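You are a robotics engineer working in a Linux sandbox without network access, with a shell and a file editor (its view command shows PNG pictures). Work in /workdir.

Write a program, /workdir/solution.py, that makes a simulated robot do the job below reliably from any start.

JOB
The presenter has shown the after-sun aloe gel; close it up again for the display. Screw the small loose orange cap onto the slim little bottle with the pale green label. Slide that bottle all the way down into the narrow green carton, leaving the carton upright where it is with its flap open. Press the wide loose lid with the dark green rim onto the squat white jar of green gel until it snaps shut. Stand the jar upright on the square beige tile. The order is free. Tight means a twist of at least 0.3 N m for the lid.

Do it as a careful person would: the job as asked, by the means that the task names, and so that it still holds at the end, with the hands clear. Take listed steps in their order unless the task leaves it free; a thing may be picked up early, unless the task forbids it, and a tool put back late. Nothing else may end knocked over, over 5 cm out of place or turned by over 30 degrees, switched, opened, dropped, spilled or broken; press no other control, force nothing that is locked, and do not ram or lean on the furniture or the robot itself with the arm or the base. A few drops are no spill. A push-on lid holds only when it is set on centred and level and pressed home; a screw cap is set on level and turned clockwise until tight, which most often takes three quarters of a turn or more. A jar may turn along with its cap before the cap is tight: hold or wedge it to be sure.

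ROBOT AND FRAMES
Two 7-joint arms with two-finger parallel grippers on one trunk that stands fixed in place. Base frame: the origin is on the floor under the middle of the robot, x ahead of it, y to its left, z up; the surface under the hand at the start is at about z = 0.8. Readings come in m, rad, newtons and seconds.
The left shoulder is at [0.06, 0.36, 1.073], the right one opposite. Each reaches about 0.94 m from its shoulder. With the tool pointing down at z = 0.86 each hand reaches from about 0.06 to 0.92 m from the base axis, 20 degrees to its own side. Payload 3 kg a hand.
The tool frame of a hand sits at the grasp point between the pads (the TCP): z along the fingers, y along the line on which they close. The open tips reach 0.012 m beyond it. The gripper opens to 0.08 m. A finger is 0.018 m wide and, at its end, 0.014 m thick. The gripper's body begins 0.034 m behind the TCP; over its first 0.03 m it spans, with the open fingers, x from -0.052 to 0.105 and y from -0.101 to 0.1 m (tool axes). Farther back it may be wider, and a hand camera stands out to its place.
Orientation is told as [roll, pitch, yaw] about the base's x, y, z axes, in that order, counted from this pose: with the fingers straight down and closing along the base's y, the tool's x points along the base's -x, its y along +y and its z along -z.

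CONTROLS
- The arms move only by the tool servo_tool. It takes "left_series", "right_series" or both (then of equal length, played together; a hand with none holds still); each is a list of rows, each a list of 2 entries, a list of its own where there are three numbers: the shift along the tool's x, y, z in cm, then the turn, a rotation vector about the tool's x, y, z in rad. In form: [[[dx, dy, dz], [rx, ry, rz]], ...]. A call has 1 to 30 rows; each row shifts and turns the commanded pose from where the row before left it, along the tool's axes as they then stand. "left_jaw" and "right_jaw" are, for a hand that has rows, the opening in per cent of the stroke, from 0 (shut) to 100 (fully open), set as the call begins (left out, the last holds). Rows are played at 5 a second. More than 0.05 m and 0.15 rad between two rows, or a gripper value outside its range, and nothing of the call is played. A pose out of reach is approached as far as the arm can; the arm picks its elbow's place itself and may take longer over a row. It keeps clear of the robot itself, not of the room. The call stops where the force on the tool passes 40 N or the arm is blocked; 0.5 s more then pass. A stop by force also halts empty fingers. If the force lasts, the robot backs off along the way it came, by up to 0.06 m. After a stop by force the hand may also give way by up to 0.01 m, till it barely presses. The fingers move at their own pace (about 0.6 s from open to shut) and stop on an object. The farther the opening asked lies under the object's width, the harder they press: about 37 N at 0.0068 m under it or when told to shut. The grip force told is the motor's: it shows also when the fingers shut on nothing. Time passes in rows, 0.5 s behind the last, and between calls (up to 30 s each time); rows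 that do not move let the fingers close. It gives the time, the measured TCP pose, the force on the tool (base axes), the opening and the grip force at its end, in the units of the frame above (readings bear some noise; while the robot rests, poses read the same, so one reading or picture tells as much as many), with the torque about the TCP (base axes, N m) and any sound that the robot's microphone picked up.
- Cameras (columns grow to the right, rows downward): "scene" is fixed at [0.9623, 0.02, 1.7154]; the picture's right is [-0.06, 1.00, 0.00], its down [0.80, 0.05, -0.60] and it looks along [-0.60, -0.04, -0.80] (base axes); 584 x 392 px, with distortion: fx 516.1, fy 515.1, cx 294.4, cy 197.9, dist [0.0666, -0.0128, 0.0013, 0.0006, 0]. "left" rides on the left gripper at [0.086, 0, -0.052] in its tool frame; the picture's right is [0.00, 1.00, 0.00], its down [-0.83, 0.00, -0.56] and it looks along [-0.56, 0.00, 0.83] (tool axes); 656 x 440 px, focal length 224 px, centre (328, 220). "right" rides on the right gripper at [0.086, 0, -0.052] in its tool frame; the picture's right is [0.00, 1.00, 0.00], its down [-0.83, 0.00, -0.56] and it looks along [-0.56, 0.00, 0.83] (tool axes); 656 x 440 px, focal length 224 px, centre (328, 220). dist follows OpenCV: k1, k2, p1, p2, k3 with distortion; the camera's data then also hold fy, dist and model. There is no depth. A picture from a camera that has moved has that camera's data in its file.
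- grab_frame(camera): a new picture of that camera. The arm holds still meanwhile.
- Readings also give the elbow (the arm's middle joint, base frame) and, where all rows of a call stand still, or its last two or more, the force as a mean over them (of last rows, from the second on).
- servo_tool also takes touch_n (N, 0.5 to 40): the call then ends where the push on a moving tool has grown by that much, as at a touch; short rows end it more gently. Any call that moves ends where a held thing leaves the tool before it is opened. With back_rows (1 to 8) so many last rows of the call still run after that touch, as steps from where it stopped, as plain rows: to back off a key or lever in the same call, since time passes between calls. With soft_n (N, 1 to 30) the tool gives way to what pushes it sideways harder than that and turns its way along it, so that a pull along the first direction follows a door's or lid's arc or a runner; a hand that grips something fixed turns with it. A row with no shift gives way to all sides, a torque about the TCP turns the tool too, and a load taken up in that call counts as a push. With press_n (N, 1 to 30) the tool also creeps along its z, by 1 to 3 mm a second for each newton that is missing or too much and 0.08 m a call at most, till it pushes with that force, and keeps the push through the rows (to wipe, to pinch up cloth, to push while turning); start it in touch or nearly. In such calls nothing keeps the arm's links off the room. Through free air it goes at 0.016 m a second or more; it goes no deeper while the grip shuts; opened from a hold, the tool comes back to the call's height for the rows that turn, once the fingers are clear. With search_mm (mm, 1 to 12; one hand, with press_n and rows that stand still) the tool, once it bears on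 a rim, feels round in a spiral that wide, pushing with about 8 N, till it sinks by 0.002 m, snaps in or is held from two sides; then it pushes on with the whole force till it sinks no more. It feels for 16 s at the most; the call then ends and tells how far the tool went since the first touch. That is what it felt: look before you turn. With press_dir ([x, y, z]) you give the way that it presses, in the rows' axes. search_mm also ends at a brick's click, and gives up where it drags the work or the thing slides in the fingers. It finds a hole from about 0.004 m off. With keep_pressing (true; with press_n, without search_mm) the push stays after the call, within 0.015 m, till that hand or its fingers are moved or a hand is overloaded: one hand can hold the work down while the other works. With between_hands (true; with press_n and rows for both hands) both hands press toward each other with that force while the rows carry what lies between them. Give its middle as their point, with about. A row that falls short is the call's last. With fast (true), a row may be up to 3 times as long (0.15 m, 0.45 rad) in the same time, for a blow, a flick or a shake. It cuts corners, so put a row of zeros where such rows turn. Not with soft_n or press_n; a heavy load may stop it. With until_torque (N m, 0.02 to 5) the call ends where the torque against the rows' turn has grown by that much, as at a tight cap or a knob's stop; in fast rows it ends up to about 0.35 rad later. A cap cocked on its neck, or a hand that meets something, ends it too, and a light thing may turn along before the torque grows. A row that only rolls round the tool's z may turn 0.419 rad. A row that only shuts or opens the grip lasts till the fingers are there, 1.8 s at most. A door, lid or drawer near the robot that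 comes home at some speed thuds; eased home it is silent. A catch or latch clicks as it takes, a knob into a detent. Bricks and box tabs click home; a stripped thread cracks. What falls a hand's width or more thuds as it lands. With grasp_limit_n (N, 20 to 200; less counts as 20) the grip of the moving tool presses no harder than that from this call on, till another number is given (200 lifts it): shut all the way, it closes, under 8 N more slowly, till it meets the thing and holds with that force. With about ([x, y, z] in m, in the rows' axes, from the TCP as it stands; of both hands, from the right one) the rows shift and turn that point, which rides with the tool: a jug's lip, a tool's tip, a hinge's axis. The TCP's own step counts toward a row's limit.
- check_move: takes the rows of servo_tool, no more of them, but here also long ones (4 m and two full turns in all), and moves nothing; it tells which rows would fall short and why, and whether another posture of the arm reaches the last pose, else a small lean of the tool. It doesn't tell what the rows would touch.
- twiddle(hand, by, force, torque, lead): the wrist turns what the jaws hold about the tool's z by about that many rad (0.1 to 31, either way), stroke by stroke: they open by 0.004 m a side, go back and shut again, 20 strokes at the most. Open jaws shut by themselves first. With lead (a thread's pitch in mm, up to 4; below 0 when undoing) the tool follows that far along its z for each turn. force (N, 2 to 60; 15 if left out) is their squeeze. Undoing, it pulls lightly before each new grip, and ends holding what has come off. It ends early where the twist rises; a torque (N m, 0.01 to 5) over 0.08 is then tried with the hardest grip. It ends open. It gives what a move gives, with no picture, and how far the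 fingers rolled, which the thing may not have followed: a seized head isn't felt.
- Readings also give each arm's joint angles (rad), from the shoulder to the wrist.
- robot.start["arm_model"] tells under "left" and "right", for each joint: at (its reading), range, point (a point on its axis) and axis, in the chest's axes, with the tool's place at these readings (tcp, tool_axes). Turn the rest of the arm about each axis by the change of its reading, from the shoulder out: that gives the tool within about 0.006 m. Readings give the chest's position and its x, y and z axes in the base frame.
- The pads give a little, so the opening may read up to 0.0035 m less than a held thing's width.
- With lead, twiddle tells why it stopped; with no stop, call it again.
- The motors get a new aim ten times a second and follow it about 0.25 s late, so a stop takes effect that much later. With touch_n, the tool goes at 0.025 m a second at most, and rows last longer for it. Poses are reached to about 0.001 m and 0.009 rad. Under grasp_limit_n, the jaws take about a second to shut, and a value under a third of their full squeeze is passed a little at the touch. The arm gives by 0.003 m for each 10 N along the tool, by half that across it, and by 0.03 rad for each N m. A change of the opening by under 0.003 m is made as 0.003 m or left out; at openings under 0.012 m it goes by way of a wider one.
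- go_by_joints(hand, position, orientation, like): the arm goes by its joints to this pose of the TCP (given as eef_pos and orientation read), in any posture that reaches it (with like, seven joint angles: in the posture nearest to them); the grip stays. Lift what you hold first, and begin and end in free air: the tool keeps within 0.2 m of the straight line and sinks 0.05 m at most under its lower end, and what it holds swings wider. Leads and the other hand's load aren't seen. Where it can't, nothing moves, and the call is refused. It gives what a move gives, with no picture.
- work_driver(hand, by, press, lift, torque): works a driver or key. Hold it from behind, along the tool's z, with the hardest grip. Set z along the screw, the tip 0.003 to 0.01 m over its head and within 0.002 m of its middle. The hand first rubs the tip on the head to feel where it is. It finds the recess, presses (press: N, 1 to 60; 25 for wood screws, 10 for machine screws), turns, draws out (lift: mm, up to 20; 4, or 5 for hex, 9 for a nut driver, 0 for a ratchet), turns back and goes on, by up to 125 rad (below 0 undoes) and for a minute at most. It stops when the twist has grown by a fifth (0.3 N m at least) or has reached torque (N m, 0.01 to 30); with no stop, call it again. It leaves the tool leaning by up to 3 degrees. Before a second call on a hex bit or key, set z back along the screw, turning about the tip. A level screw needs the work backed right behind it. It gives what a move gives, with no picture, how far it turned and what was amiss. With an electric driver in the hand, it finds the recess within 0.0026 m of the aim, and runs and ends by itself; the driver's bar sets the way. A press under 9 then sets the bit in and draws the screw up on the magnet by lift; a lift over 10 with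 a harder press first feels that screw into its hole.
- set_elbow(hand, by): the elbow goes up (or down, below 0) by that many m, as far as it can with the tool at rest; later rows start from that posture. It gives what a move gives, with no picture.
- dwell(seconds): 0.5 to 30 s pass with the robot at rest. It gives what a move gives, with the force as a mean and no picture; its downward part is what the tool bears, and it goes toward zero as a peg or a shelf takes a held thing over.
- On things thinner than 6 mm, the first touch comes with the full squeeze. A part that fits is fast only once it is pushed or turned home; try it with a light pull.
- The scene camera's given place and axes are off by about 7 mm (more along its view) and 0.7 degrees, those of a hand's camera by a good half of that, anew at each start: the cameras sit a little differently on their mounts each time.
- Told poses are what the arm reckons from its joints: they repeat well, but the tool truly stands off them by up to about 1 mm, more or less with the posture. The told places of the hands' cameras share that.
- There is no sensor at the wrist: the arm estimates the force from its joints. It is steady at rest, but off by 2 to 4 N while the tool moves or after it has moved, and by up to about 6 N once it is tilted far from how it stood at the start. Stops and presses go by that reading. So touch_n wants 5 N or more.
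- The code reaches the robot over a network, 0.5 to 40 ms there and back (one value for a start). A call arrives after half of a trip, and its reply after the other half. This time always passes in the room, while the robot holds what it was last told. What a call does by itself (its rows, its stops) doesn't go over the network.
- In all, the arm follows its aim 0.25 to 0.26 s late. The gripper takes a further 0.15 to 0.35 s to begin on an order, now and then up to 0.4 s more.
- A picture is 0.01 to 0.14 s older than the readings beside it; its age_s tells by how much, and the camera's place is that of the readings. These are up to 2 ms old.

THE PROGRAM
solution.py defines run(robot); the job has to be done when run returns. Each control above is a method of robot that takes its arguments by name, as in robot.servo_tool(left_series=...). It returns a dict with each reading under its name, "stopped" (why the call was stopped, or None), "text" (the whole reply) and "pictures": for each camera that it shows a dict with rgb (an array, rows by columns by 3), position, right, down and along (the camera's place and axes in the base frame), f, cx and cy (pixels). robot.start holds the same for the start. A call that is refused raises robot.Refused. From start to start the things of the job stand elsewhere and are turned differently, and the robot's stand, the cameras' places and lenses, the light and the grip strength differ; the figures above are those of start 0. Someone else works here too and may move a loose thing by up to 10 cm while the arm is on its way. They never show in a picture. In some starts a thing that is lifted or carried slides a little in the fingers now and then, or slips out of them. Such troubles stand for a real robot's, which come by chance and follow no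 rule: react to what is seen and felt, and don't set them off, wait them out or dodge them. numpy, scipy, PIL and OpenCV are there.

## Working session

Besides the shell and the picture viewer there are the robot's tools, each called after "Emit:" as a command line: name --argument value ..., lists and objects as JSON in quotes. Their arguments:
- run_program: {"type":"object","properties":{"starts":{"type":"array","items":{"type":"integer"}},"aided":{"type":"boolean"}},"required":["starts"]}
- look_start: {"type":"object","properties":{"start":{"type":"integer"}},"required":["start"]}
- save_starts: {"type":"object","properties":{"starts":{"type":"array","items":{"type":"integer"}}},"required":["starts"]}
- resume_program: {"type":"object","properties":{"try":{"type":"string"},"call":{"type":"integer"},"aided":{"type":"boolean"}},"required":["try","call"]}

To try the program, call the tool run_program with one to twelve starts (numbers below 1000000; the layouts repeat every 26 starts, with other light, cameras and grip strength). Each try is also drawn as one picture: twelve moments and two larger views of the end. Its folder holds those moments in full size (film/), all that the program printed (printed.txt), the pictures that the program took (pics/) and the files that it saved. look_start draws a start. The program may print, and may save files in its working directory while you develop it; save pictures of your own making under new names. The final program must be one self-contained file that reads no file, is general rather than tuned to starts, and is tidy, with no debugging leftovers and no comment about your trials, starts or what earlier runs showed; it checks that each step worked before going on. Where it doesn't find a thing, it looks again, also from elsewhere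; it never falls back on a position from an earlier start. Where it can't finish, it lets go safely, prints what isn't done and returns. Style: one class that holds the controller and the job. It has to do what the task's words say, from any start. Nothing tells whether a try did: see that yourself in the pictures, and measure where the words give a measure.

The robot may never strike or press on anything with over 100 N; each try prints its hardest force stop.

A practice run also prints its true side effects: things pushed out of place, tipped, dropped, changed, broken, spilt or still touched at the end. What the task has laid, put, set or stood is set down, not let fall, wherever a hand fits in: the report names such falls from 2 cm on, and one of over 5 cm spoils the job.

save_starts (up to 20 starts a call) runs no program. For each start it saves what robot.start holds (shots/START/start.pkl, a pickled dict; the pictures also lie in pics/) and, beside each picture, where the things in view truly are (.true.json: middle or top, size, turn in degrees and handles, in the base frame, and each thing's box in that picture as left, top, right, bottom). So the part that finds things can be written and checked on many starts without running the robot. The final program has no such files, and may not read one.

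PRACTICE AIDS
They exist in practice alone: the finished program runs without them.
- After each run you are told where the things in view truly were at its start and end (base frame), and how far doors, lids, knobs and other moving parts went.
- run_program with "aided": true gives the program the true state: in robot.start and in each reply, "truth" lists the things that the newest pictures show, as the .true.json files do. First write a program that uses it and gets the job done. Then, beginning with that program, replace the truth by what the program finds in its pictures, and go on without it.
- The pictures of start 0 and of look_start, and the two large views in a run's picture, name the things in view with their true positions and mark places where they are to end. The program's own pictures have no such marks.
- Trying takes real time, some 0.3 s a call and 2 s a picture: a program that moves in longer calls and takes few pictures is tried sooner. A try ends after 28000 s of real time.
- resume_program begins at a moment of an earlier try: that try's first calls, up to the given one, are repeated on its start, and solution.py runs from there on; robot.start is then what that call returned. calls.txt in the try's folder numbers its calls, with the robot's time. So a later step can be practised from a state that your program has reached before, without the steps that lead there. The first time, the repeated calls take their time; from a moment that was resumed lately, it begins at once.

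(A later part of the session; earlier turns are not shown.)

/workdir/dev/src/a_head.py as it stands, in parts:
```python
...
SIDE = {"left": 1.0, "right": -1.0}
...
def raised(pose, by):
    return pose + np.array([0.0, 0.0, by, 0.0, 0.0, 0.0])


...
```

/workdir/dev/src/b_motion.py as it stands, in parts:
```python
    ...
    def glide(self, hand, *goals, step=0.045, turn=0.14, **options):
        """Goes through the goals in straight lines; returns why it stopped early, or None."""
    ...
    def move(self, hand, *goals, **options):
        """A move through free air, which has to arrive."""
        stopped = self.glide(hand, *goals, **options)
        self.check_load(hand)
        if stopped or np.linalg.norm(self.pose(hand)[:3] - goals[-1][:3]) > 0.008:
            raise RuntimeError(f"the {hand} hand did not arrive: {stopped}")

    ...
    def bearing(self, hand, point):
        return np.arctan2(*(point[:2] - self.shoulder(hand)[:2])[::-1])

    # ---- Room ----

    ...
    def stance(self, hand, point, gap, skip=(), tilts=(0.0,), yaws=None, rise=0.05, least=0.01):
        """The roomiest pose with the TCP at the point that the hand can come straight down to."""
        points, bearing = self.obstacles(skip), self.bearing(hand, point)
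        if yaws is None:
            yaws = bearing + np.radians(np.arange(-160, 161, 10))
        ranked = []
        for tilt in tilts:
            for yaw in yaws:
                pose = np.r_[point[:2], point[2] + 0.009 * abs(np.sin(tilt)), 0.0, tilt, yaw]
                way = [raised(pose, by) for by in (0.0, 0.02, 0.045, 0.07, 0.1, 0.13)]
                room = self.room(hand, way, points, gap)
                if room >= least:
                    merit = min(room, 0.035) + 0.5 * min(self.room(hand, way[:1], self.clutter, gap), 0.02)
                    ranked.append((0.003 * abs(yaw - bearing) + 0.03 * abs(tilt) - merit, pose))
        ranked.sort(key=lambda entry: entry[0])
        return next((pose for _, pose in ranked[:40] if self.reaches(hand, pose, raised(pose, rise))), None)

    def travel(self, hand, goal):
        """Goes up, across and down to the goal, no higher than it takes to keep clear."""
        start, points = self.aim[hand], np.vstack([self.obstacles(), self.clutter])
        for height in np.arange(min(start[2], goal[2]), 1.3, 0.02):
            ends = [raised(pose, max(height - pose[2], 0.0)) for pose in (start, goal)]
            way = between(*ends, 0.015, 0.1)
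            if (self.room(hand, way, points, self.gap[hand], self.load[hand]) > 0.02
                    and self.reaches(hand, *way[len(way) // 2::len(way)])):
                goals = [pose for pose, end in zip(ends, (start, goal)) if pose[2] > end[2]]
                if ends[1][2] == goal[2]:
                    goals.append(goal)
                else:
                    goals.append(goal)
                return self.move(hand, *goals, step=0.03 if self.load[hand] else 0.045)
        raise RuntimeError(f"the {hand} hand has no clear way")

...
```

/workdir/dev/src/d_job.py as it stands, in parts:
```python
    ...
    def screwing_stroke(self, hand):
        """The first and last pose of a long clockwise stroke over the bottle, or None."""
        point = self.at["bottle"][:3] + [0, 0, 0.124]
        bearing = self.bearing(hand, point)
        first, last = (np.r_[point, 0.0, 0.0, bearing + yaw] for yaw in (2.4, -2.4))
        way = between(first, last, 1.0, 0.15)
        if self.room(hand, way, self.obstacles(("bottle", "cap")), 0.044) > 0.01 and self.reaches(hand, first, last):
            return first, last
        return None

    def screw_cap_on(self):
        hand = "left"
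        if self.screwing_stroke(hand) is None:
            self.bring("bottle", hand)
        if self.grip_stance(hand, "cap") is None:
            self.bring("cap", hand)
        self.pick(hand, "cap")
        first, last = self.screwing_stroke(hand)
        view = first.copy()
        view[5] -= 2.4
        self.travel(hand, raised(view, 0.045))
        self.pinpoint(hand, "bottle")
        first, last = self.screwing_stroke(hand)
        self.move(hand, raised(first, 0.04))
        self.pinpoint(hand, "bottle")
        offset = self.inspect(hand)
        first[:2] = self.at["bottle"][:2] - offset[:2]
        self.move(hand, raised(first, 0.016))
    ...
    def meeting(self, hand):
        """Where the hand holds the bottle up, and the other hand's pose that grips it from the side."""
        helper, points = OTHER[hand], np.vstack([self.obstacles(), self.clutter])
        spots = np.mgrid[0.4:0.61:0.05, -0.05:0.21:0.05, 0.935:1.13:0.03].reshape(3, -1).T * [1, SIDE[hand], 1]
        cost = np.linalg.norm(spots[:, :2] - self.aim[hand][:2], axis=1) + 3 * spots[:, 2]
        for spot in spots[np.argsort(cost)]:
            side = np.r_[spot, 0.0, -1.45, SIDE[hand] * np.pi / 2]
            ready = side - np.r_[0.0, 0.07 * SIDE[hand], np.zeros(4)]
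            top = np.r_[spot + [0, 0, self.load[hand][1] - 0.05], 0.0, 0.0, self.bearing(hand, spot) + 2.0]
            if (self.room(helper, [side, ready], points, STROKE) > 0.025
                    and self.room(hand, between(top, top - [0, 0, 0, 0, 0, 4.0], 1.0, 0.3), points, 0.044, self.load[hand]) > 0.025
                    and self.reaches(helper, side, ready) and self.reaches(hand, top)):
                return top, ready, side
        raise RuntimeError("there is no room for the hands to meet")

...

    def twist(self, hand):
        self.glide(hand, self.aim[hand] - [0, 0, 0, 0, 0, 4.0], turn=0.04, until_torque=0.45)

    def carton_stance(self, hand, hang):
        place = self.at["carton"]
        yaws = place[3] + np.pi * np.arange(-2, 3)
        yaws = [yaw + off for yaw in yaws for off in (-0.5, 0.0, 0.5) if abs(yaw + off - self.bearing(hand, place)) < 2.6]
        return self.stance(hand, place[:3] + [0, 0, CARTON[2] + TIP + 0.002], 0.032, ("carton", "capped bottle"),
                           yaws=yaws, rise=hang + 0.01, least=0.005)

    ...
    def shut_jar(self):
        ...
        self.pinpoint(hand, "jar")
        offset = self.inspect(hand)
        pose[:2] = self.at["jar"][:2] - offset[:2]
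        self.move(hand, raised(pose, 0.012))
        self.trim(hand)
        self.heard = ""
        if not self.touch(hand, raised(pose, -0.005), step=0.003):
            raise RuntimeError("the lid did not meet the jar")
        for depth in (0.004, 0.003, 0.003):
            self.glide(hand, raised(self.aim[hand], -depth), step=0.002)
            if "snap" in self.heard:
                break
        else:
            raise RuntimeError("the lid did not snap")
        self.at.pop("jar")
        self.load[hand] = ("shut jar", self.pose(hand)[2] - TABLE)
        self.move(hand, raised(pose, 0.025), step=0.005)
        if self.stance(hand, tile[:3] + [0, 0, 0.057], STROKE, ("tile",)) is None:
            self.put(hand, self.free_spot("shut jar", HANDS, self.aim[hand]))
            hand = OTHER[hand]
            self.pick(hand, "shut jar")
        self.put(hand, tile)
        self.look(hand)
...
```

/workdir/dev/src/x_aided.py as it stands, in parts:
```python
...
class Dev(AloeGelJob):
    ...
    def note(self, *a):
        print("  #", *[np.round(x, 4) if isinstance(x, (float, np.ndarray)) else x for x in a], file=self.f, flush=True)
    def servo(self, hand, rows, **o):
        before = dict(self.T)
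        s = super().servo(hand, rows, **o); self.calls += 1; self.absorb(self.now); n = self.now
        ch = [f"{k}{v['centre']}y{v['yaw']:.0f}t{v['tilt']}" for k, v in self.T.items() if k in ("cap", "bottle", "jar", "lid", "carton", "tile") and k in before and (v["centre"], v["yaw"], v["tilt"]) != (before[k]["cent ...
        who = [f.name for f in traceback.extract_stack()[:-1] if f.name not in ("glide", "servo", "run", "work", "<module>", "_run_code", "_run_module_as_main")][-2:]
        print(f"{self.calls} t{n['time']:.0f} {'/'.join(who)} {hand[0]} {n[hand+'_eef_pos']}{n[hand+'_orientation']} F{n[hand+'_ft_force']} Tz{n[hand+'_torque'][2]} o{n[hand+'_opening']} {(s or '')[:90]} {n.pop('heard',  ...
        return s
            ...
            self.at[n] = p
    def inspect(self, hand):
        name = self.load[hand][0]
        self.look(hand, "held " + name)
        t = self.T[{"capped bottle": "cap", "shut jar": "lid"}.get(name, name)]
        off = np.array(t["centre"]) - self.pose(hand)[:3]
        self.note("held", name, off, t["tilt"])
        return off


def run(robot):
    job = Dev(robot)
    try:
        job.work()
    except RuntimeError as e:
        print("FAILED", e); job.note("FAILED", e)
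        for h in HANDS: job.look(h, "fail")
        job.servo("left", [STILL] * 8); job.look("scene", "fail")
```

Emit:
run_program --starts '[5]' --aided true

```text
start 5: the program crashed; ended at 42 s after 29 calls; force stops 0; side effects: gel bottle/cap is still touched; picture: runs/006_start5/film.png
truly, at the start (base frame, m): aloe gel bottle middle [0.518, 0.049, 0.861], turned 116.0 degrees; gel carton top [0.379, -0.056, 0.802], turned -178.0 degrees; aloe gel jar middle [0.626, 0.346, 0.825], turned -117.0 degrees; swatch tile middle [0.445, -0.227, 0.806], turned 40.0 degrees; gel carton tuck flap middle [0.381, -0.114, 0.95], turned to 19.5 degrees (shut 0.0, open 80.0); gel carton lid middle [0.38, -0.096, 0.94], turned to 170.0 degrees (shut 0.0, open 170.0); gel carton middle [0.379, -0.056, 0.868], turned -178.0 degrees; blue shuttlecock middle [0.755, -0.218, 0.821], turned 25.0 degrees; lid middle [0.65, -0.04, 0.805], turned -90.0 degrees; lid middle [0.48, 0.28, 0.808], turned -90.0 degrees; pink shuttlecock middle [0.768, -0.116, 0.821], turned -41.0 degrees; diving mask middle [0.817, -0.386, 0.85], turned -90.0 degrees
truly, at the end (base frame, m): aloe gel bottle middle [0.52, 0.06, 0.861], turned 117.0 degrees; gel carton top [0.379, -0.056, 0.802], turned -178.0 degrees; aloe gel jar middle [0.626, 0.346, 0.825], turned -117.0 degrees; swatch tile middle [0.445, -0.227, 0.806], turned 40.0 degrees; lid middle [0.48, 0.281, 0.833], turned -90.0 degrees; water mist bottle trigger middle [0.58, -0.619, 0.98], turned to -0.0 degrees (shut 0.0, open 20.0); face mask sachet middle [0.82, 0.202, 0.802]; gel carton middle [0.379, -0.056, 0.868], turned -178.0 degrees; lid middle [0.65, -0.04, 0.805], turned -90.0 degrees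; blue badminton racket middle [0.861, 0.334, 0.814], turned 110.0 degrees; face mask sachet middle [0.812, 0.085, 0.804]; makeup brush middle [0.42, -0.58, 0.816], turned -70.0 degrees; gel carton lid middle [0.38, -0.096, 0.94], turned to 170.0 degrees (shut 0.0, open 170.0); water mist bottle middle [0.58, -0.65, 0.912], turned -90.0 degrees; face mask sachet middle [0.885, 0.172, 0.814]; gel carton tuck flap middle [0.381, -0.114, 0.95], turned to 19.5 degrees (shut 0.0, open 80.0)
truly, parts that move: gel carton tuck flap turns from 0 (shut) to 80 (open) degrees: 19.5 at the start, 19.5 to 19.5 on the way, 19.5 at the end; gel carton lid turns from 0 (shut) to 170 (open) degrees: 170 at the start, 170 to 170 on the way, 170 at the end; water mist bottle trigger turns from 0 (shut) to 20 (open) degrees: -0 at the start, -0 to -0 on the way, -0 at the end
Traceback (most recent call last):
  File "solution.py", line 558, in run
    job.work()
    ~~~~~~~~^^
  File "solution.py", line 496, in work
    self.screw_cap_on()
    ~~~~~~~~~~~~~~~~~^^
  File "solution.py", line 360, in screw_cap_on
    first, last = self.screwing_stroke(hand)
    ^^^^^^^^^^^
TypeError: cannot unpack non-iterable NoneType object
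```

```bash
cd /workdir; cut -c1-220 runs/006_start5/out.txt
```

```text
1 t3 park/move r [0.3294,-0.5595,1.1996][0.005,-0.002,0.002] F[1.5,1.5,-2.2] Tz-0.01 o0.08   
2 t4 survey/move l [0.4695,0.3009,1.1304][0.005,0.346,-0.004] F[-0.5,0.5,0.9] Tz0.06 o0.08   
4 t6 survey/move l [0.4694,0.0606,1.1298][0.005,0.348,-0.002] F[1.2,0.4,0.3] Tz0.04 o0.08   
6 t9 park/move l [0.33,0.5606,1.1997][0.003,0.002,-0.002] F[0.1,-0.2,0.5] Tz0.0 o0.08   
7 t11 survey/move r [0.4706,-0.2994,1.1293][-0.004,0.351,-0.003] F[2.8,1.5,-1.4] Tz0.1 o0.08   
9 t14 survey/move r [0.4703,-0.0613,1.1297][-0.002,0.349,-0.005] F[1.8,1.3,-1.4] Tz0.08 o0.08   
11 t18 park/move r [0.3309,-0.56,1.1996][0.001,0.005,0.0] F[0.5,0.1,-0.3] Tz-0.01 o0.08   
12 t20 pick/jaws l [0.3292,0.5603,1.2002][0.003,0.002,-0.002] F[2.4,0.0,-0.6] Tz0.04 o0.044   
13 t24 travel/move l [0.5179,0.0505,0.9613][-0.004,-0.002,-0.599] F[-0.1,2.2,-0.4] Tz0.06 o0.044   
15 t25 pick/move l [0.5182,0.0505,0.9388][-0.004,-0.002,-0.599] F[-0.7,2.1,-0.3] Tz0.08 o0.044   
16 t27 pick/touch l [0.5177,0.0501,0.9206][-0.004,-0.002,-0.599] F[1.0,2.0,0.5] Tz0.14 o0.044   
17 t28 pick/jaws l [0.5176,0.0501,0.9207][-0.004,-0.002,-0.599] F[1.0,2.1,0.9] Tz0.14 o0.0174   
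18 t30 pick/move l [0.5186,0.0497,0.9453][-0.004,0.0,-0.599] F[1.8,1.2,-1.9] Tz0.03 o0.0174   bottle[0.519,0.049,0.886]y116t0
19 t30 travel/move l [0.5199,0.0606,0.9457][-0.003,-0.002,-0.581] F[1.1,1.8,0.3] Tz0.03 o0.0174   bottle[0.52,0.06,0.886]y117t0
  # held bottle [ 0.0001 -0.0006 -0.0597] 0
21 t33 put/touch l [0.5202,0.0606,0.9208][-0.003,-0.002,-0.581] F[1.6,0.4,0.1] Tz0.08 o0.0174 stopped in row 9 (left hand): the force on the tool changed by as much as was asked; the c  bottle[0.52,0.06,0.861]y117t0
22 t34 release/jaws l [0.5202,0.0606,0.9207][-0.003,-0.002,-0.581] F[1.3,0.5,-0.2] Tz0.08 o0.0444   
23 t34 put/move l [0.5196,0.0604,0.9603][-0.003,-0.002,-0.581] F[1.1,-0.9,-0.6] Tz-0.04 o0.0444   
24 t37 travel/move l [0.4794,0.2812,0.8539][0.0,0.002,-0.192] F[-0.2,1.1,2.3] Tz0.1 o0.0444   
26 t38 pick/move l [0.4795,0.2809,0.8323][0.0,0.002,-0.193] F[1.0,1.3,1.6] Tz0.04 o0.0444   
27 t39 pick/touch l [0.48,0.2811,0.8138][0.0,0.002,-0.193] F[0.1,1.2,2.8] Tz0.13 o0.0444   
28 t41 pick/jaws l [0.48,0.2811,0.8137][0.0,0.002,-0.185] F[-0.4,1.9,3.4] Tz0.15 o0.0224   cap[0.48,0.281,0.808]y-90t0
29 t42 pick/move l [0.4797,0.2811,0.8389][0.0,0.002,-0.185] F[1.9,1.0,-1.0] Tz-0.05 o0.0224   cap[0.48,0.281,0.833]y-90t0
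```

```bash
cd /workdir/dev && python3 - <<'EOF'
import re
p='src/b_motion.py'; s=open(p).read()
s=s.replace('''    # ---- Room ----''','''    def mid_yaw(self, hand, point):
        """The yaw over the point at which the last joint is in the middle of its range."""
        return self.bearing(hand, point) - SIDE[hand] * np.pi / 4

    # ---- Room ----''')
s=s.replace("yaws = bearing + np.radians(np.arange(-160, 161, 10))","yaws = self.mid_yaw(hand, point) + np.radians(np.arange(-150, 151, 10))")
s=s.replace('''                if ends[1][2] == goal[2]:
                    goals.append(goal)
                else:
                    goals.append(goal)
                return self.move(hand, *goals, step''','''                return self.move(hand, *goals, goal, step''')
open(p,'w').write(s)
p='src/d_job.py'; s=open(p).read()
s=s.replace("        bearing = self.bearing(hand, point)\n        first, last = (np.r_[point, 0.0, 0.0, bearing + yaw]","        first, last = (np.r_[point, 0.0, 0.0, self.mid_yaw(hand, point) + yaw]")
s=s.replace("self.bearing(hand, spot) + 2.0]","self.mid_yaw(hand, spot) + 2.0]").replace("abs(yaw + off - self.bearing(hand, place)) < 2.6","abs(yaw + off - self.mid_yaw(hand, place)) < 2.6")
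s=s.replace("view[5] -= 2.4","view[5] -= 1.6")
open(p,'w').write(s)
p='src/x_aided.py'; s=open(p).read()
s=s.replace("    def inspect(self","""    def twist(self, hand):
        for i in range(40):
            self.glide(hand, self.aim[hand] - [0, 0, 0, 0, 0, 0.08], turn=0.04)
            self.note(self.now["right_torque"], self.now["right_orientation"])
    def inspect(self""")
open(p,'w').write(s)
EOF
cat src/a_head.py src/b_motion.py src/d_job.py src/x_aided.py > ../solution.py
```

```text
(no output)
```

Emit:
run_program --starts '[5]' --aided true

```text
start 5: the program ran to its end; ended at 153 s after 121 calls; force stops 0; side effects: gel jar/cap is still touched; picture: runs/007_start5/film.png
truly, at the start (base frame, m): aloe gel bottle middle [0.518, 0.049, 0.861], turned 116.0 degrees; gel carton top [0.379, -0.056, 0.802], turned -178.0 degrees; aloe gel jar middle [0.626, 0.346, 0.825], turned -117.0 degrees; swatch tile middle [0.445, -0.227, 0.806], turned 40.0 degrees; gel carton tuck flap middle [0.381, -0.114, 0.95], turned to 19.5 degrees (shut 0.0, open 80.0); gel carton lid middle [0.38, -0.096, 0.94], turned to 170.0 degrees (shut 0.0, open 170.0); gel carton middle [0.379, -0.056, 0.868], turned -178.0 degrees; blue shuttlecock middle [0.755, -0.218, 0.821], turned 25.0 degrees; lid middle [0.65, -0.04, 0.805], turned -90.0 degrees; lid middle [0.48, 0.28, 0.808], turned -90.0 degrees; pink shuttlecock middle [0.768, -0.116, 0.821], turned -41.0 degrees; diving mask middle [0.817, -0.386, 0.85], turned -90.0 degrees
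truly, at the end (base frame, m): gel carton top [0.379, -0.056, 0.802], turned -178.0 degrees; aloe gel jar middle [0.626, 0.346, 0.825], turned -117.0 degrees; swatch tile middle [0.445, -0.227, 0.806], turned 40.0 degrees; lid middle [0.627, 0.346, 0.849], turned -58.0 degrees; blue badminton racket middle [0.861, 0.334, 0.814], turned 110.0 degrees; face mask sachet middle [0.82, 0.202, 0.802]; face mask sachet middle [0.885, 0.172, 0.814]; face mask sachet middle [0.812, 0.085, 0.804]; red badminton racket middle [0.907, 0.507, 0.81], turned -86.0 degrees; water mist bottle trigger middle [0.58, -0.619, 0.98], turned to -0.0 degrees (shut 0.0, open 20.0); makeup brush middle [0.42, -0.58, 0.816], turned -70.0 degrees; face mask sachet middle [0.848, 0.01, 0.807]; face mask sachet middle [0.85, 0.01, 0.802]; water mist bottle middle [0.58, -0.65, 0.912], turned -90.0 degrees; pink rugby ball middle [0.838, 0.723, 0.852], turned -87.0 degrees; body mask box middle [1.004, 0.124, 0.902], turned -91.0 degrees
truly, parts that move: gel carton tuck flap turns from 0 (shut) to 80 (open) degrees: 19.5 at the start, 19.5 to 19.6 on the way, 19.6 at the end; gel carton lid turns from 0 (shut) to 170 (open) degrees: 170 at the start, 170 to 170 on the way, 170 at the end; water mist bottle trigger turns from 0 (shut) to 20 (open) degrees: -0 at the start, -0 to -0 on the way, -0 at the end
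FAILED the lid did not snap
```

```bash
cd /workdir; tail -n +17 $(ls -d runs/* | tail -1)/out.txt | sed 's/stopped in row.*as was asked; the c/STOP/' | cut -c1-190
```

```text
24 t32 screw_cap_on/move l [0.518,0.0495,0.9398][0.0,-0.004,1.019] F[-0.4,0.7,2.1] Tz0.07 o0.0224   cap[0.518,0.05,0.934]y-16t0
25 t32 screw_cap_on/trim l [0.518,0.0496,0.9395][0.0,0.0,1.019] F[0.3,0.9,0.5] Tz0.11 o0.0224   
26 t33 screw_cap_on/trim l [0.518,0.0488,0.9403][0.0,0.0,1.019] F[-0.6,1.5,-0.6] Tz0.04 o0.0224   cap[0.518,0.049,0.935]y-16t0
27 t35 screw_cap_on/touch l [0.5182,0.0483,0.9259][0.0,0.0,1.019] F[0.6,0.0,-0.9] Tz0.19 o0.0224 STOP  bottle[0.518,0.048,0.861]y116t0 cap[0.518,0.048,0.92]y-16t0
  # seat 0.912
28 t36 screw_cap_on l [0.5181,0.0486,0.9259][-0.003,0.002,1.019] F[0.0,-0.7,2.4] Tz0.2 o0.0224   bottle[0.518,0.049,0.861]y116t0 cap[0.518,0.049,0.92]y-16t0
29 t38 screw_cap_on l [0.5179,0.0487,0.9251][0.002,-0.002,-0.18] F[0.4,-1.4,8.1] Tz0.06 o0.0224   bottle[0.519,0.048,0.861]y115t0 cap[0.519,0.048,0.92]y-85t0
  # sunk 0.0008
30 t40 screw_cap_on l [0.518,0.0483,0.9246][0.005,-0.002,-1.379] F[1.3,-0.2,6.7] Tz0.1 o0.0224   bottle[0.518,0.047,0.861]y109t0 cap[0.518,0.047,0.919]y-154t0
  # sunk 0.0013
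31 t43 screw_cap_on l [0.5189,0.0478,0.9237][0.007,0.002,-2.583] F[-0.1,0.4,6.2] Tz0.02 o0.0224   bottle[0.518,0.047,0.861]y104t0 cap[0.518,0.047,0.918]y137t0
  # sunk 0.0022
32 t45 screw_cap_on l [0.5179,0.048,0.9232][0.0,0.001,2.504] F[-0.7,1.9,7.2] Tz0.06 o0.0224   bottle[0.517,0.048,0.861]y83t0 cap[0.517,0.048,0.918]y69t0
  # sunk 0.0027
33 t46 screw_cap_on/move l [0.5174,0.0488,0.9493][0.0,0.001,2.504] F[-0.5,3.0,-0.6] Tz0.04 o0.0224   bottle[0.517,0.049,0.887]y83t0 cap[0.517,0.049,0.944]y69t0
  # held capped bottle [-0.0004  0.0002 -0.0053] 0
35 t53 travel/move l [0.5471,0.0029,1.0038][0.0,-0.002,0.304] F[0.7,3.2,-0.6] Tz-0.08 o0.0224   bottle[0.548,0.003,0.942]y-43t0 cap[0.548,0.003,0.998]y-57t0
36 t54 travel/move l [0.549,-0.0002,1.0075][0.0,-0.003,0.579] F[1.2,3.0,0.3] Tz0.05 o0.0224   bottle[0.55,0.0,0.945]y-27t0 cap[0.549,0.0,1.002]y-41t0
37 t55 tighten_cap/jaws r [0.3302,-0.5607,1.1989][0.0,-0.002,0.002] F[-0.2,1.4,-1.2] Tz0.09 o0.08   cap[0.549,0.0,1.002]y-42t0
38 t62 tighten_cap/move r [0.5487,-0.0711,0.9347][-0.021,-1.447,1.596] F[-2.4,2.8,-2.2] Tz0.12 o0.08   bottle[0.55,-0.001,0.945]y-27t0 cap[0.55,-0.001,1.002]y-42t0
  # held capped bottle [ 0.0009 -0.0005 -0.0053] 0
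41 t63 tighten_cap/move r [0.5482,-0.0002,0.9345][-0.02,-1.447,1.594] F[-0.2,2.6,-3.3] Tz0.48 o0.08   cap[0.55,0.0,1.002]y-42t0
43 t64 tighten_cap/jaws r [0.5486,-0.0003,0.9345][-0.012,-1.447,1.585] F[1.3,2.8,-3.0] Tz0.48 o0.0288   bottle[0.549,-0.001,0.945]y-27t0 cap[0.549,0.0,1.002]y-42t0
  # held capped bottle [ 0.0001  0.0003 -0.0054] 0
45 t65 tighten_cap/twist l [0.5487,-0.0002,1.0073][0.002,0.0,0.508] F[0.8,3.6,-0.2] Tz0.13 o0.0224   bottle[0.549,0.0,0.945]y-27t0 cap[0.549,0.0,1.002]y-46t0
  # [0.4, 0.1, 0.36] [-0.009, -1.447, 1.578]
46 t66 tighten_cap/twist l [0.549,-0.0002,1.0072][0.002,0.002,0.429] F[-0.1,1.9,0.4] Tz0.27 o0.0224   bottle[0.549,-0.001,0.945]y-28t0 cap[0.549,0.0,1.002]y-50t0
  # [0.34, 0.17, 0.29] [0.003, -1.447, 1.563]
47 t68 tighten_cap/twist l [0.5487,-0.0001,1.0072][0.0,0.002,0.349] F[-0.7,2.6,0.9] Tz0.56 o0.0224   bottle[0.549,0.0,0.945]y-28t0 cap[0.549,0.0,1.002]y-55t0
  # [0.34, 0.13, 0.21] [-0.002, -1.447, 1.565]
48 t69 tighten_cap/twist l [0.5487,-0.0,1.0072][-0.004,0.0,0.265] F[0.5,2.4,2.0] Tz0.56 o0.0224   bottle[0.549,-0.001,0.945]y-28t0 cap[0.549,0.0,1.002]y-60t0
  # [0.39, 0.15, 0.1] [0.002, -1.449, 1.559]
49 t70 tighten_cap/twist l [0.549,-0.0009,1.0071][-0.002,0.002,0.183] F[-1.7,2.4,0.5] Tz0.4 o0.0224   bottle[0.549,-0.001,0.945]y-31t0 cap[0.549,-0.001,1.002]y-64t0
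  # [0.39, 0.19, 0.15] [0.005, -1.449, 1.557]
50 t71 tighten_cap/twist l [0.5488,-0.001,1.007][-0.007,0.0,0.098] F[-1.1,-2.7,1.1] Tz0.47 o0.0224   bottle[0.549,-0.002,0.945]y-36t1 cap[0.549,-0.001,1.002]y-69t0
  # [0.31, 0.18, 0.18] [0.035, -1.451, 1.529]
51 t72 tighten_cap/twist l [0.549,-0.001,1.007][-0.005,-0.002,0.025] F[-1.7,-1.5,1.0] Tz0.58 o0.0224   bottle[0.549,-0.002,0.945]y-38t1 cap[0.549,-0.001,1.002]y-73t0
  # [0.42, 0.18, -0.01] [0.035, -1.454, 1.522]
52 t72 tighten_cap/twist l [0.5491,-0.0005,1.007][-0.009,0.002,-0.054] F[-1.9,-2.8,-1.3] Tz0.7 o0.0224   bottle[0.549,-0.002,0.945]y-39t1 cap[0.55,-0.001,1.002]y-78t1
  # [0.45, 0.24, -0.24] [0.056, -1.454, 1.499]
53 t74 tighten_cap/twist l [0.5494,-0.001,1.0069][-0.009,0.002,-0.131] F[-4.1,1.0,-0.6] Tz0.65 o0.0224   cap[0.55,-0.001,1.002]y-82t1
  # [0.48, 0.29, -0.18] [0.061, -1.455, 1.492]
54 t74 tighten_cap/twist l [0.5493,-0.0004,1.007][-0.003,0.003,-0.216] F[-0.2,2.9,-0.6] Tz0.59 o0.0224   bottle[0.549,-0.001,0.945]y-44t1 cap[0.55,-0.001,1.002]y-87t1
  # [0.51, 0.26, -0.19] [0.044, -1.454, 1.515]
55 t76 tighten_cap/twist l [0.5493,-0.0004,1.0068][-0.002,0.005,-0.288] F[-0.3,3.7,-0.9] Tz0.71 o0.0224   bottle[0.549,-0.001,0.945]y-47t1 cap[0.55,-0.001,1.002]y-90t1
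  # [0.56, 0.3, -0.46] [0.052, -1.455, 1.498]
56 t77 tighten_cap/twist l [0.5488,-0.0001,1.0071][0.0,0.002,-0.373] F[0.0,4.5,-0.4] Tz0.62 o0.0226   
  # [0.45, 0.36, -0.25] [0.044, -1.456, 1.51]
57 t78 tighten_cap/twist l [0.5489,-0.0003,1.0074][-0.005,0.0,-0.456] F[-1.2,4.6,-1.7] Tz0.61 o0.0226   bottle[0.549,-0.002,0.946]y-47t1
  # [0.63, 0.3, -0.3] [0.039, -1.456, 1.518]
58 t79 tighten_cap/twist l [0.5486,0.0002,1.0072][-0.004,0.002,-0.531] F[-1.6,4.0,-0.1] Tz0.58 o0.0226   bottle[0.549,-0.001,0.945]y-47t1 cap[0.549,-0.001,1.002]y-90t0
  # [0.59, 0.32, -0.28] [0.03, -1.456, 1.529]
59 t80 tighten_cap/twist l [0.5491,0.0002,1.0072][-0.005,0.003,-0.618] F[-1.1,1.0,0.2] Tz0.42 o0.0224   cap[0.549,0.0,1.002]y-90t0
  # [0.57, 0.28, -0.26] [0.033, -1.456, 1.525]
60 t81 tighten_cap/twist l [0.5496,-0.0004,1.0068][-0.004,0.003,-0.691] F[-1.9,1.0,0.8] Tz0.58 o0.0224   cap[0.549,-0.001,1.002]y-90t0
  # [0.51, 0.2, -0.25] [0.009, -1.456, 1.548]
61 t82 tighten_cap/twist l [0.5491,-0.0002,1.007][0.0,0.0,-0.777] F[1.3,1.1,-0.4] Tz0.77 o0.0226   bottle[0.548,-0.001,0.945]y-48t1 cap[0.548,0.0,1.002]y-90t0
  # [0.42, 0.09, -0.28] [-0.029, -1.452, 1.583]
62 t83 tighten_cap/twist l [0.5492,-0.0002,1.0069][-0.002,0.005,-0.859] F[2.1,3.0,-0.3] Tz0.69 o0.0226   bottle[0.549,-0.001,0.945]y-48t1 cap[0.549,0.0,1.002]y-91t0
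  # [0.39, 0.16, -0.2] [-0.01, -1.452, 1.565]
63 t84 tighten_cap/twist l [0.5491,-0.0001,1.0068][0.004,0.002,-0.941] F[0.0,3.1,-1.1] Tz0.57 o0.0226   bottle[0.549,-0.001,0.945]y-48t0 cap[0.549,0.0,1.002]y-90t0
  # [0.52, 0.11, -0.22] [-0.016, -1.452, 1.574]
64 t85 tighten_cap/twist l [0.5493,-0.0005,1.0072][0.0,0.0,-1.021] F[1.7,1.0,-2.4] Tz0.44 o0.0226   bottle[0.549,-0.001,0.946]y-48t0
  # [0.58, 0.13, -0.15] [0.0, -1.452, 1.56]
65 t86 tighten_cap/twist l [0.5492,-0.0005,1.007][0.0,-0.003,-1.098] F[2.7,0.8,-2.2] Tz0.6 o0.0224   bottle[0.549,-0.001,0.945]y-48t1 cap[0.549,0.0,1.002]y-90t1
  # [0.32, 0.1, -0.35] [-0.018, -1.45, 1.574]
66 t87 tighten_cap/twist l [0.5492,-0.0004,1.0071][-0.002,0.001,-1.18] F[0.7,0.6,-2.3] Tz0.78 o0.0224   bottle[0.549,-0.001,0.946]y-48t1 cap[0.549,0.0,1.002]y-91t1
  # [0.38, 0.16, -0.4] [-0.011, -1.449, 1.562]
67 t88 tighten_cap/twist l [0.5493,-0.0001,1.0071][-0.002,0.002,-1.26] F[-0.4,1.1,-2.3] Tz0.58 o0.0226   
  # [0.19, 0.25, -0.33] [0.005, -1.448, 1.55]
68 t89 tighten_cap/twist l [0.5495,-0.0004,1.0068][0.0,0.003,-1.34] F[-0.9,2.5,-2.8] Tz0.59 o0.0226   bottle[0.549,-0.001,0.945]y-48t1 cap[0.549,-0.001,1.002]y-91t1
  # [0.41, 0.24, -0.22] [0.009, -1.45, 1.548]
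69 t90 tighten_cap/twist l [0.549,-0.0004,1.0074][-0.002,0.002,-1.421] F[0.7,1.7,-1.7] Tz0.44 o0.0226   bottle[0.549,0.0,0.946]y-48t1 cap[0.549,0.0,1.002]y-91t1
  # [0.39, 0.28, -0.14] [0.005, -1.45, 1.553]
70 t91 tighten_cap/twist l [0.5494,-0.0006,1.0071][-0.002,0.0,-1.501] F[-1.5,-0.4,-2.8] Tz0.45 o0.0226   bottle[0.549,0.0,0.945]y-48t1
  # [0.18, 0.3, -0.16] [0.014, -1.446, 1.543]
71 t92 tighten_cap/twist l [0.5491,-0.0003,1.0073][-0.002,0.0,-1.574] F[-0.4,0.6,-3.4] Tz0.54 o0.0224   bottle[0.549,0.0,0.946]y-48t1
  # [0.24, 0.33, -0.22] [0.019, -1.447, 1.537]
72 t94 tighten_cap/twist l [0.549,-0.0008,1.007][-0.002,-0.002,-1.658] F[-0.6,1.2,-2.0] Tz0.63 o0.0224   bottle[0.549,0.0,0.945]y-48t1 cap[0.549,0.001,1.002]y-91t1
  # [0.16, 0.3, -0.29] [0.019, -1.447, 1.532]
73 t95 tighten_cap/twist l [0.5494,-0.0007,1.0073][-0.002,-0.004,-1.74] F[-1.5,1.7,-3.8] Tz0.68 o0.0226   bottle[0.549,0.0,0.946]y-48t1
  # [0.27, 0.35, -0.12] [0.035, -1.447, 1.52]
74 t96 tighten_cap/twist l [0.5491,-0.0005,1.0072][0.0,0.0,-1.815] F[-0.2,1.6,-3.1] Tz0.62 o0.0226   bottle[0.549,0.0,0.945]y-48t1
  # [0.18, 0.33, -0.01] [0.033, -1.447, 1.524]
75 t97 tighten_cap/twist l [0.5489,-0.0006,1.007][0.0,-0.002,-1.904] F[0.3,1.0,-0.3] Tz0.52 o0.0226   
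  # [0.2, 0.38, -0.05] [0.046, -1.447, 1.515]
76 t98 tighten_cap/twist l [0.5487,-0.0009,1.0067][0.0,-0.002,-1.983] F[-1.6,1.1,-0.6] Tz0.61 o0.0224   cap[0.55,0.001,1.002]y-91t1
  # [0.14, 0.37, -0.12] [0.051, -1.447, 1.508]
77 t99 tighten_cap/twist l [0.5487,-0.0005,1.0068][0.002,-0.004,-2.058] F[-3.1,0.6,-1.4] Tz0.63 o0.0226   
  # [0.21, 0.38, -0.2] [0.049, -1.445, 1.506]
78 t100 tighten_cap/twist l [0.5488,-0.0005,1.007][0.004,-0.002,-2.133] F[-1.8,1.6,-1.8] Tz0.72 o0.0226   bottle[0.549,0.0,0.945]y-49t1 cap[0.55,0.001,1.002]y-92t1
  # [0.33, 0.33, -0.48] [0.047, -1.447, 1.505]
79 t101 tighten_cap/twist l [0.5494,-0.0004,1.007][0.0,0.004,-2.217] F[-2.5,2.0,-1.7] Tz0.55 o0.0226   bottle[0.549,-0.001,0.945]y-49t1 cap[0.55,0.0,1.002]y-91t1
  # [0.21, 0.36, -0.24] [0.055, -1.45, 1.501]
80 t102 tighten_cap/twist l [0.549,-0.0004,1.0072][0.003,0.002,-2.3] F[-3.5,1.0,-2.9] Tz0.48 o0.0226   bottle[0.549,0.0,0.946]y-49t1 cap[0.55,0.001,1.002]y-91t1
  # [0.29, 0.37, -0.29] [0.051, -1.449, 1.506]
81 t103 tighten_cap/twist l [0.549,-0.0004,1.007][0.0,0.003,-2.38] F[-3.6,2.3,-1.2] Tz0.54 o0.0226   bottle[0.549,0.0,0.945]y-49t1 cap[0.55,0.0,1.002]y-91t1
  # [0.38, 0.48, -0.22] [0.061, -1.45, 1.498]
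82 t104 tighten_cap/twist l [0.5493,-0.0003,1.007][0.002,0.003,-2.458] F[-2.4,1.2,-2.6] Tz0.64 o0.0224   bottle[0.549,-0.001,0.945]y-49t1
  # [0.35, 0.35, -0.15] [0.052, -1.451, 1.503]
83 t106 tighten_cap/twist l [0.5494,-0.0004,1.0069][-0.002,0.005,-2.536] F[-3.2,4.0,-1.7] Tz0.63 o0.0224   cap[0.549,0.0,1.002]y-92t1
  # [0.45, 0.36, -0.24] [0.052, -1.454, 1.501]
84 t107 tighten_cap/twist l [0.5487,-0.0002,1.0072][0.003,0.003,-2.62] F[-3.2,2.2,-2.8] Tz0.56 o0.0226   bottle[0.549,-0.001,0.946]y-49t1 cap[0.55,0.0,1.002]y-92t1
  # [0.48, 0.38, -0.23] [0.045, -1.45, 1.51]
85 t108 tighten_cap/jaws l [0.5496,-0.0,1.0074][0.003,0.003,-2.62] F[-2.4,1.6,-0.2] Tz0.04 o0.0436   bottle[0.548,-0.001,0.945]y-46t2 cap[0.549,-0.003,1.002]y-88t2
86 t108 tighten_cap/move l [0.5495,0.0001,1.0125][0.003,0.003,-2.618] F[-0.1,1.5,0.0] Tz-0.06 o0.0436   bottle[0.549,-0.001,0.945]y-46t2
87 t110 tighten_cap/jaws l [0.5497,-0.0004,1.0126][0.002,0.001,-2.618] F[3.2,0.7,1.4] Tz0.05 o0.0226   bottle[0.548,0.0,0.945]y-46t1 cap[0.548,-0.001,1.002]y-88t1
88 t111 tighten_cap/jaws r [0.5482,-0.0003,0.934][-0.021,-1.449,1.593] F[0.9,3.5,-2.3] Tz0.46 o0.0796   bottle[0.547,0.0,0.944]y-46t1 cap[0.548,-0.001,1.001]y-88t1
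89 t113 tighten_cap/move r [0.549,-0.1509,1.1594][-0.005,-1.445,1.576] F[-1.2,2.8,-2.6] Tz0.27 o0.0796   bottle[0.548,0.0,0.944]y-46t1
90 t118 park/move r [0.3297,-0.5606,1.1997][0.002,-0.005,0.005] F[0.5,0.3,-1.1] Tz-0.01 o0.0796   bottle[0.547,-0.001,0.945]y-46t1 cap[0.548,-0.002,1.001]y-88t1
91 t122 travel/move l [0.3784,-0.0553,1.087][0.003,0.002,-1.042] F[3.6,0.8,-2.0] Tz-0.02 o0.0226   bottle[0.378,-0.057,1.02]y44t1 cap[0.379,-0.057,1.076]y2t1
  # held capped bottle [ 0.0006 -0.0017 -0.011 ] 1
94 t123 box_bottle/move l [0.3781,-0.0557,1.0723][0.003,0.0,-1.044] F[2.5,1.0,-2.4] Tz0.09 o0.0226   bottle[0.378,-0.058,1.005]y44t1 cap[0.379,-0.057,1.061]y2t1
96 t128 box_bottle/touch l [0.3779,-0.0561,0.9495][0.002,0.002,-1.038] F[1.0,-0.2,0.9] Tz0.17 o0.0226   bottle[0.377,-0.058,0.882]y44t1 cap[0.379,-0.058,0.939]y2t1
97 t130 box_bottle/jaws l [0.3781,-0.056,0.9496][0.002,0.002,-1.035] F[0.9,-0.4,1.3] Tz0.14 o0.0324   bottle[0.381,-0.056,0.863]y47t1 carton[0.378,-0.057,0.868]y-178t1 cap[0.38,-0.056,0.92]y
98 t130 box_bottle/move l [0.3783,-0.0558,0.9996][0.002,0.0,-1.035] F[1.4,1.2,0.5] Tz0.08 o0.0326   bottle[0.382,-0.055,0.863]y47t0 carton[0.379,-0.056,0.868]y-178t0 cap[0.382,-0.055,0.919]y
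100 t133 pick/jaws l [0.3782,-0.0558,0.9993][0.002,0.002,-1.035] F[1.6,1.5,0.6] Tz0.07 o0.08   
101 t135 travel/move l [0.649,-0.0402,0.8526][0.0,0.0,-0.684] F[0.9,3.2,3.4] Tz0.01 o0.08   
103 t136 pick/move l [0.6495,-0.0405,0.8321][0.002,-0.002,-0.686] F[-1.0,-0.1,0.2] Tz0.01 o0.08   
104 t137 pick/touch l [0.6489,-0.0405,0.813][0.002,-0.002,-0.686] F[-0.7,0.3,0.9] Tz0.25 o0.08   
105 t139 pick/jaws l [0.649,-0.0404,0.8131][0.002,-0.002,-0.686] F[-0.8,-0.1,0.8] Tz0.22 o0.0704   lid[0.649,-0.041,0.805]y-90t0
106 t140 pick/move l [0.6492,-0.0399,0.8382][0.002,-0.002,-0.686] F[1.2,1.4,-2.5] Tz-0.1 o0.0704   lid[0.65,-0.041,0.83]y-90t0
107 t143 travel/move l [0.6261,0.3456,0.9259][0.002,0.002,-0.113] F[2.1,-0.7,-1.0] Tz0.08 o0.0704   lid[0.627,0.345,0.918]y-58t0
  # held lid [ 0.0009 -0.0006 -0.0079] 0
110 t144 shut_jar/move l [0.625,0.3456,0.8685][0.004,0.0,-0.115] F[2.6,1.6,1.3] Tz0.15 o0.0704   lid[0.626,0.346,0.861]y-58t0
111 t145 shut_jar/trim l [0.6253,0.3472,0.8686][0.002,0.002,-0.113] F[2.1,1.9,0.5] Tz0.1 o0.0704   lid[0.626,0.347,0.861]y-58t0
112 t146 shut_jar/trim l [0.6251,0.3461,0.8684][0.004,0.002,-0.115] F[1.8,2.3,0.1] Tz0.14 o0.0704   lid[0.626,0.346,0.861]y-58t0
113 t146 shut_jar/trim l [0.6251,0.3466,0.8682][0.002,0.002,-0.115] F[1.3,2.3,-0.3] Tz0.07 o0.0704   
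114 t148 shut_jar/touch l [0.625,0.3463,0.8613][0.002,0.002,-0.115] F[0.6,0.2,0.4] Tz0.12 o0.0704 STOP  lid[0.626,0.346,0.854]y-58t0
115 t149 shut_jar l [0.6249,0.3464,0.8579][0.002,0.002,-0.115] F[-0.3,0.4,1.2] Tz0.13 o0.0704   lid[0.626,0.346,0.85]y-58t0
116 t150 shut_jar l [0.6253,0.3469,0.8571][0.0,0.0,-0.115] F[-0.1,-0.5,4.7] Tz0.07 o0.0704   lid[0.626,0.346,0.849]y-58t0
117 t151 shut_jar l [0.6258,0.3468,0.8569][0.002,-0.002,-0.115] F[-2.8,-0.8,11.0] Tz0.06 o0.0704   lid[0.627,0.346,0.849]y-58t0
  # FAILED the lid did not snap
120 t153  l [0.6258,0.3468,0.8569][0.002,-0.004,-0.115] F[-1.1,-0.3,10.7] Tz0.07 o0.0704   
```

```bash
cd /workdir/dev && python3 - <<'EOF'
p='src/d_job.py'; s=open(p).read()
s=s.replace('''        for depth in (0.004, 0.003, 0.003):
            self.glide(hand, raised(self.aim[hand], -depth), step=0.002)
            if "snap" in self.heard:
                break
        else:
            raise RuntimeError("the lid did not snap")
''','''        for _ in range(6):
            self.glide(hand, raised(self.aim[hand], -0.003), step=0.002)
            if "snap" in self.heard or self.now[hand + "_ft_force"][2] > 26:
                break
        if "snap" not in self.heard:
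            raise RuntimeError("the lid did not snap")
''')
s=s.replace('''        self.glide(hand, self.aim[hand] - [0, 0, 0, 0, 0, 4.0], turn=0.04, until_torque=0.45)
''','''        end = self.aim[hand] - [0, 0, 0, 0, 0, 3.0]
        self.glide(hand, end, turn=0.08, until_torque=0.28)
        for _ in range(5):
            self.glide(hand, self.aim[hand] - [0, 0, 0, 0, 0, 0.16], turn=0.08)
        self.glide(hand, self.aim[hand] + [0, 0, 0, 0, 0, 0.03])
''')
open(p,'w').write(s)
p='src/x_aided.py'; s=open(p).read()
i=s.index("    def twist"); j=s.index("    def inspect")
s=s[:i]+s[j:]
s=s.replace("o{n[hand+'_opening']}","o{n[hand+'_opening']} g{n[hand+'_gripper_force']}").replace("(s or '')[:90]","('TOUCH' if 'as much as was asked' in (s or '') else s or '')[:120]")
s=s.replace("except RuntimeError as e:","except Exception as e:")
open(p,'w').write(s)
EOF
cat src/a_head.py src/b_motion.py src/d_job.py src/x_aided.py > ../solution.py
```

```text
(no output)
```

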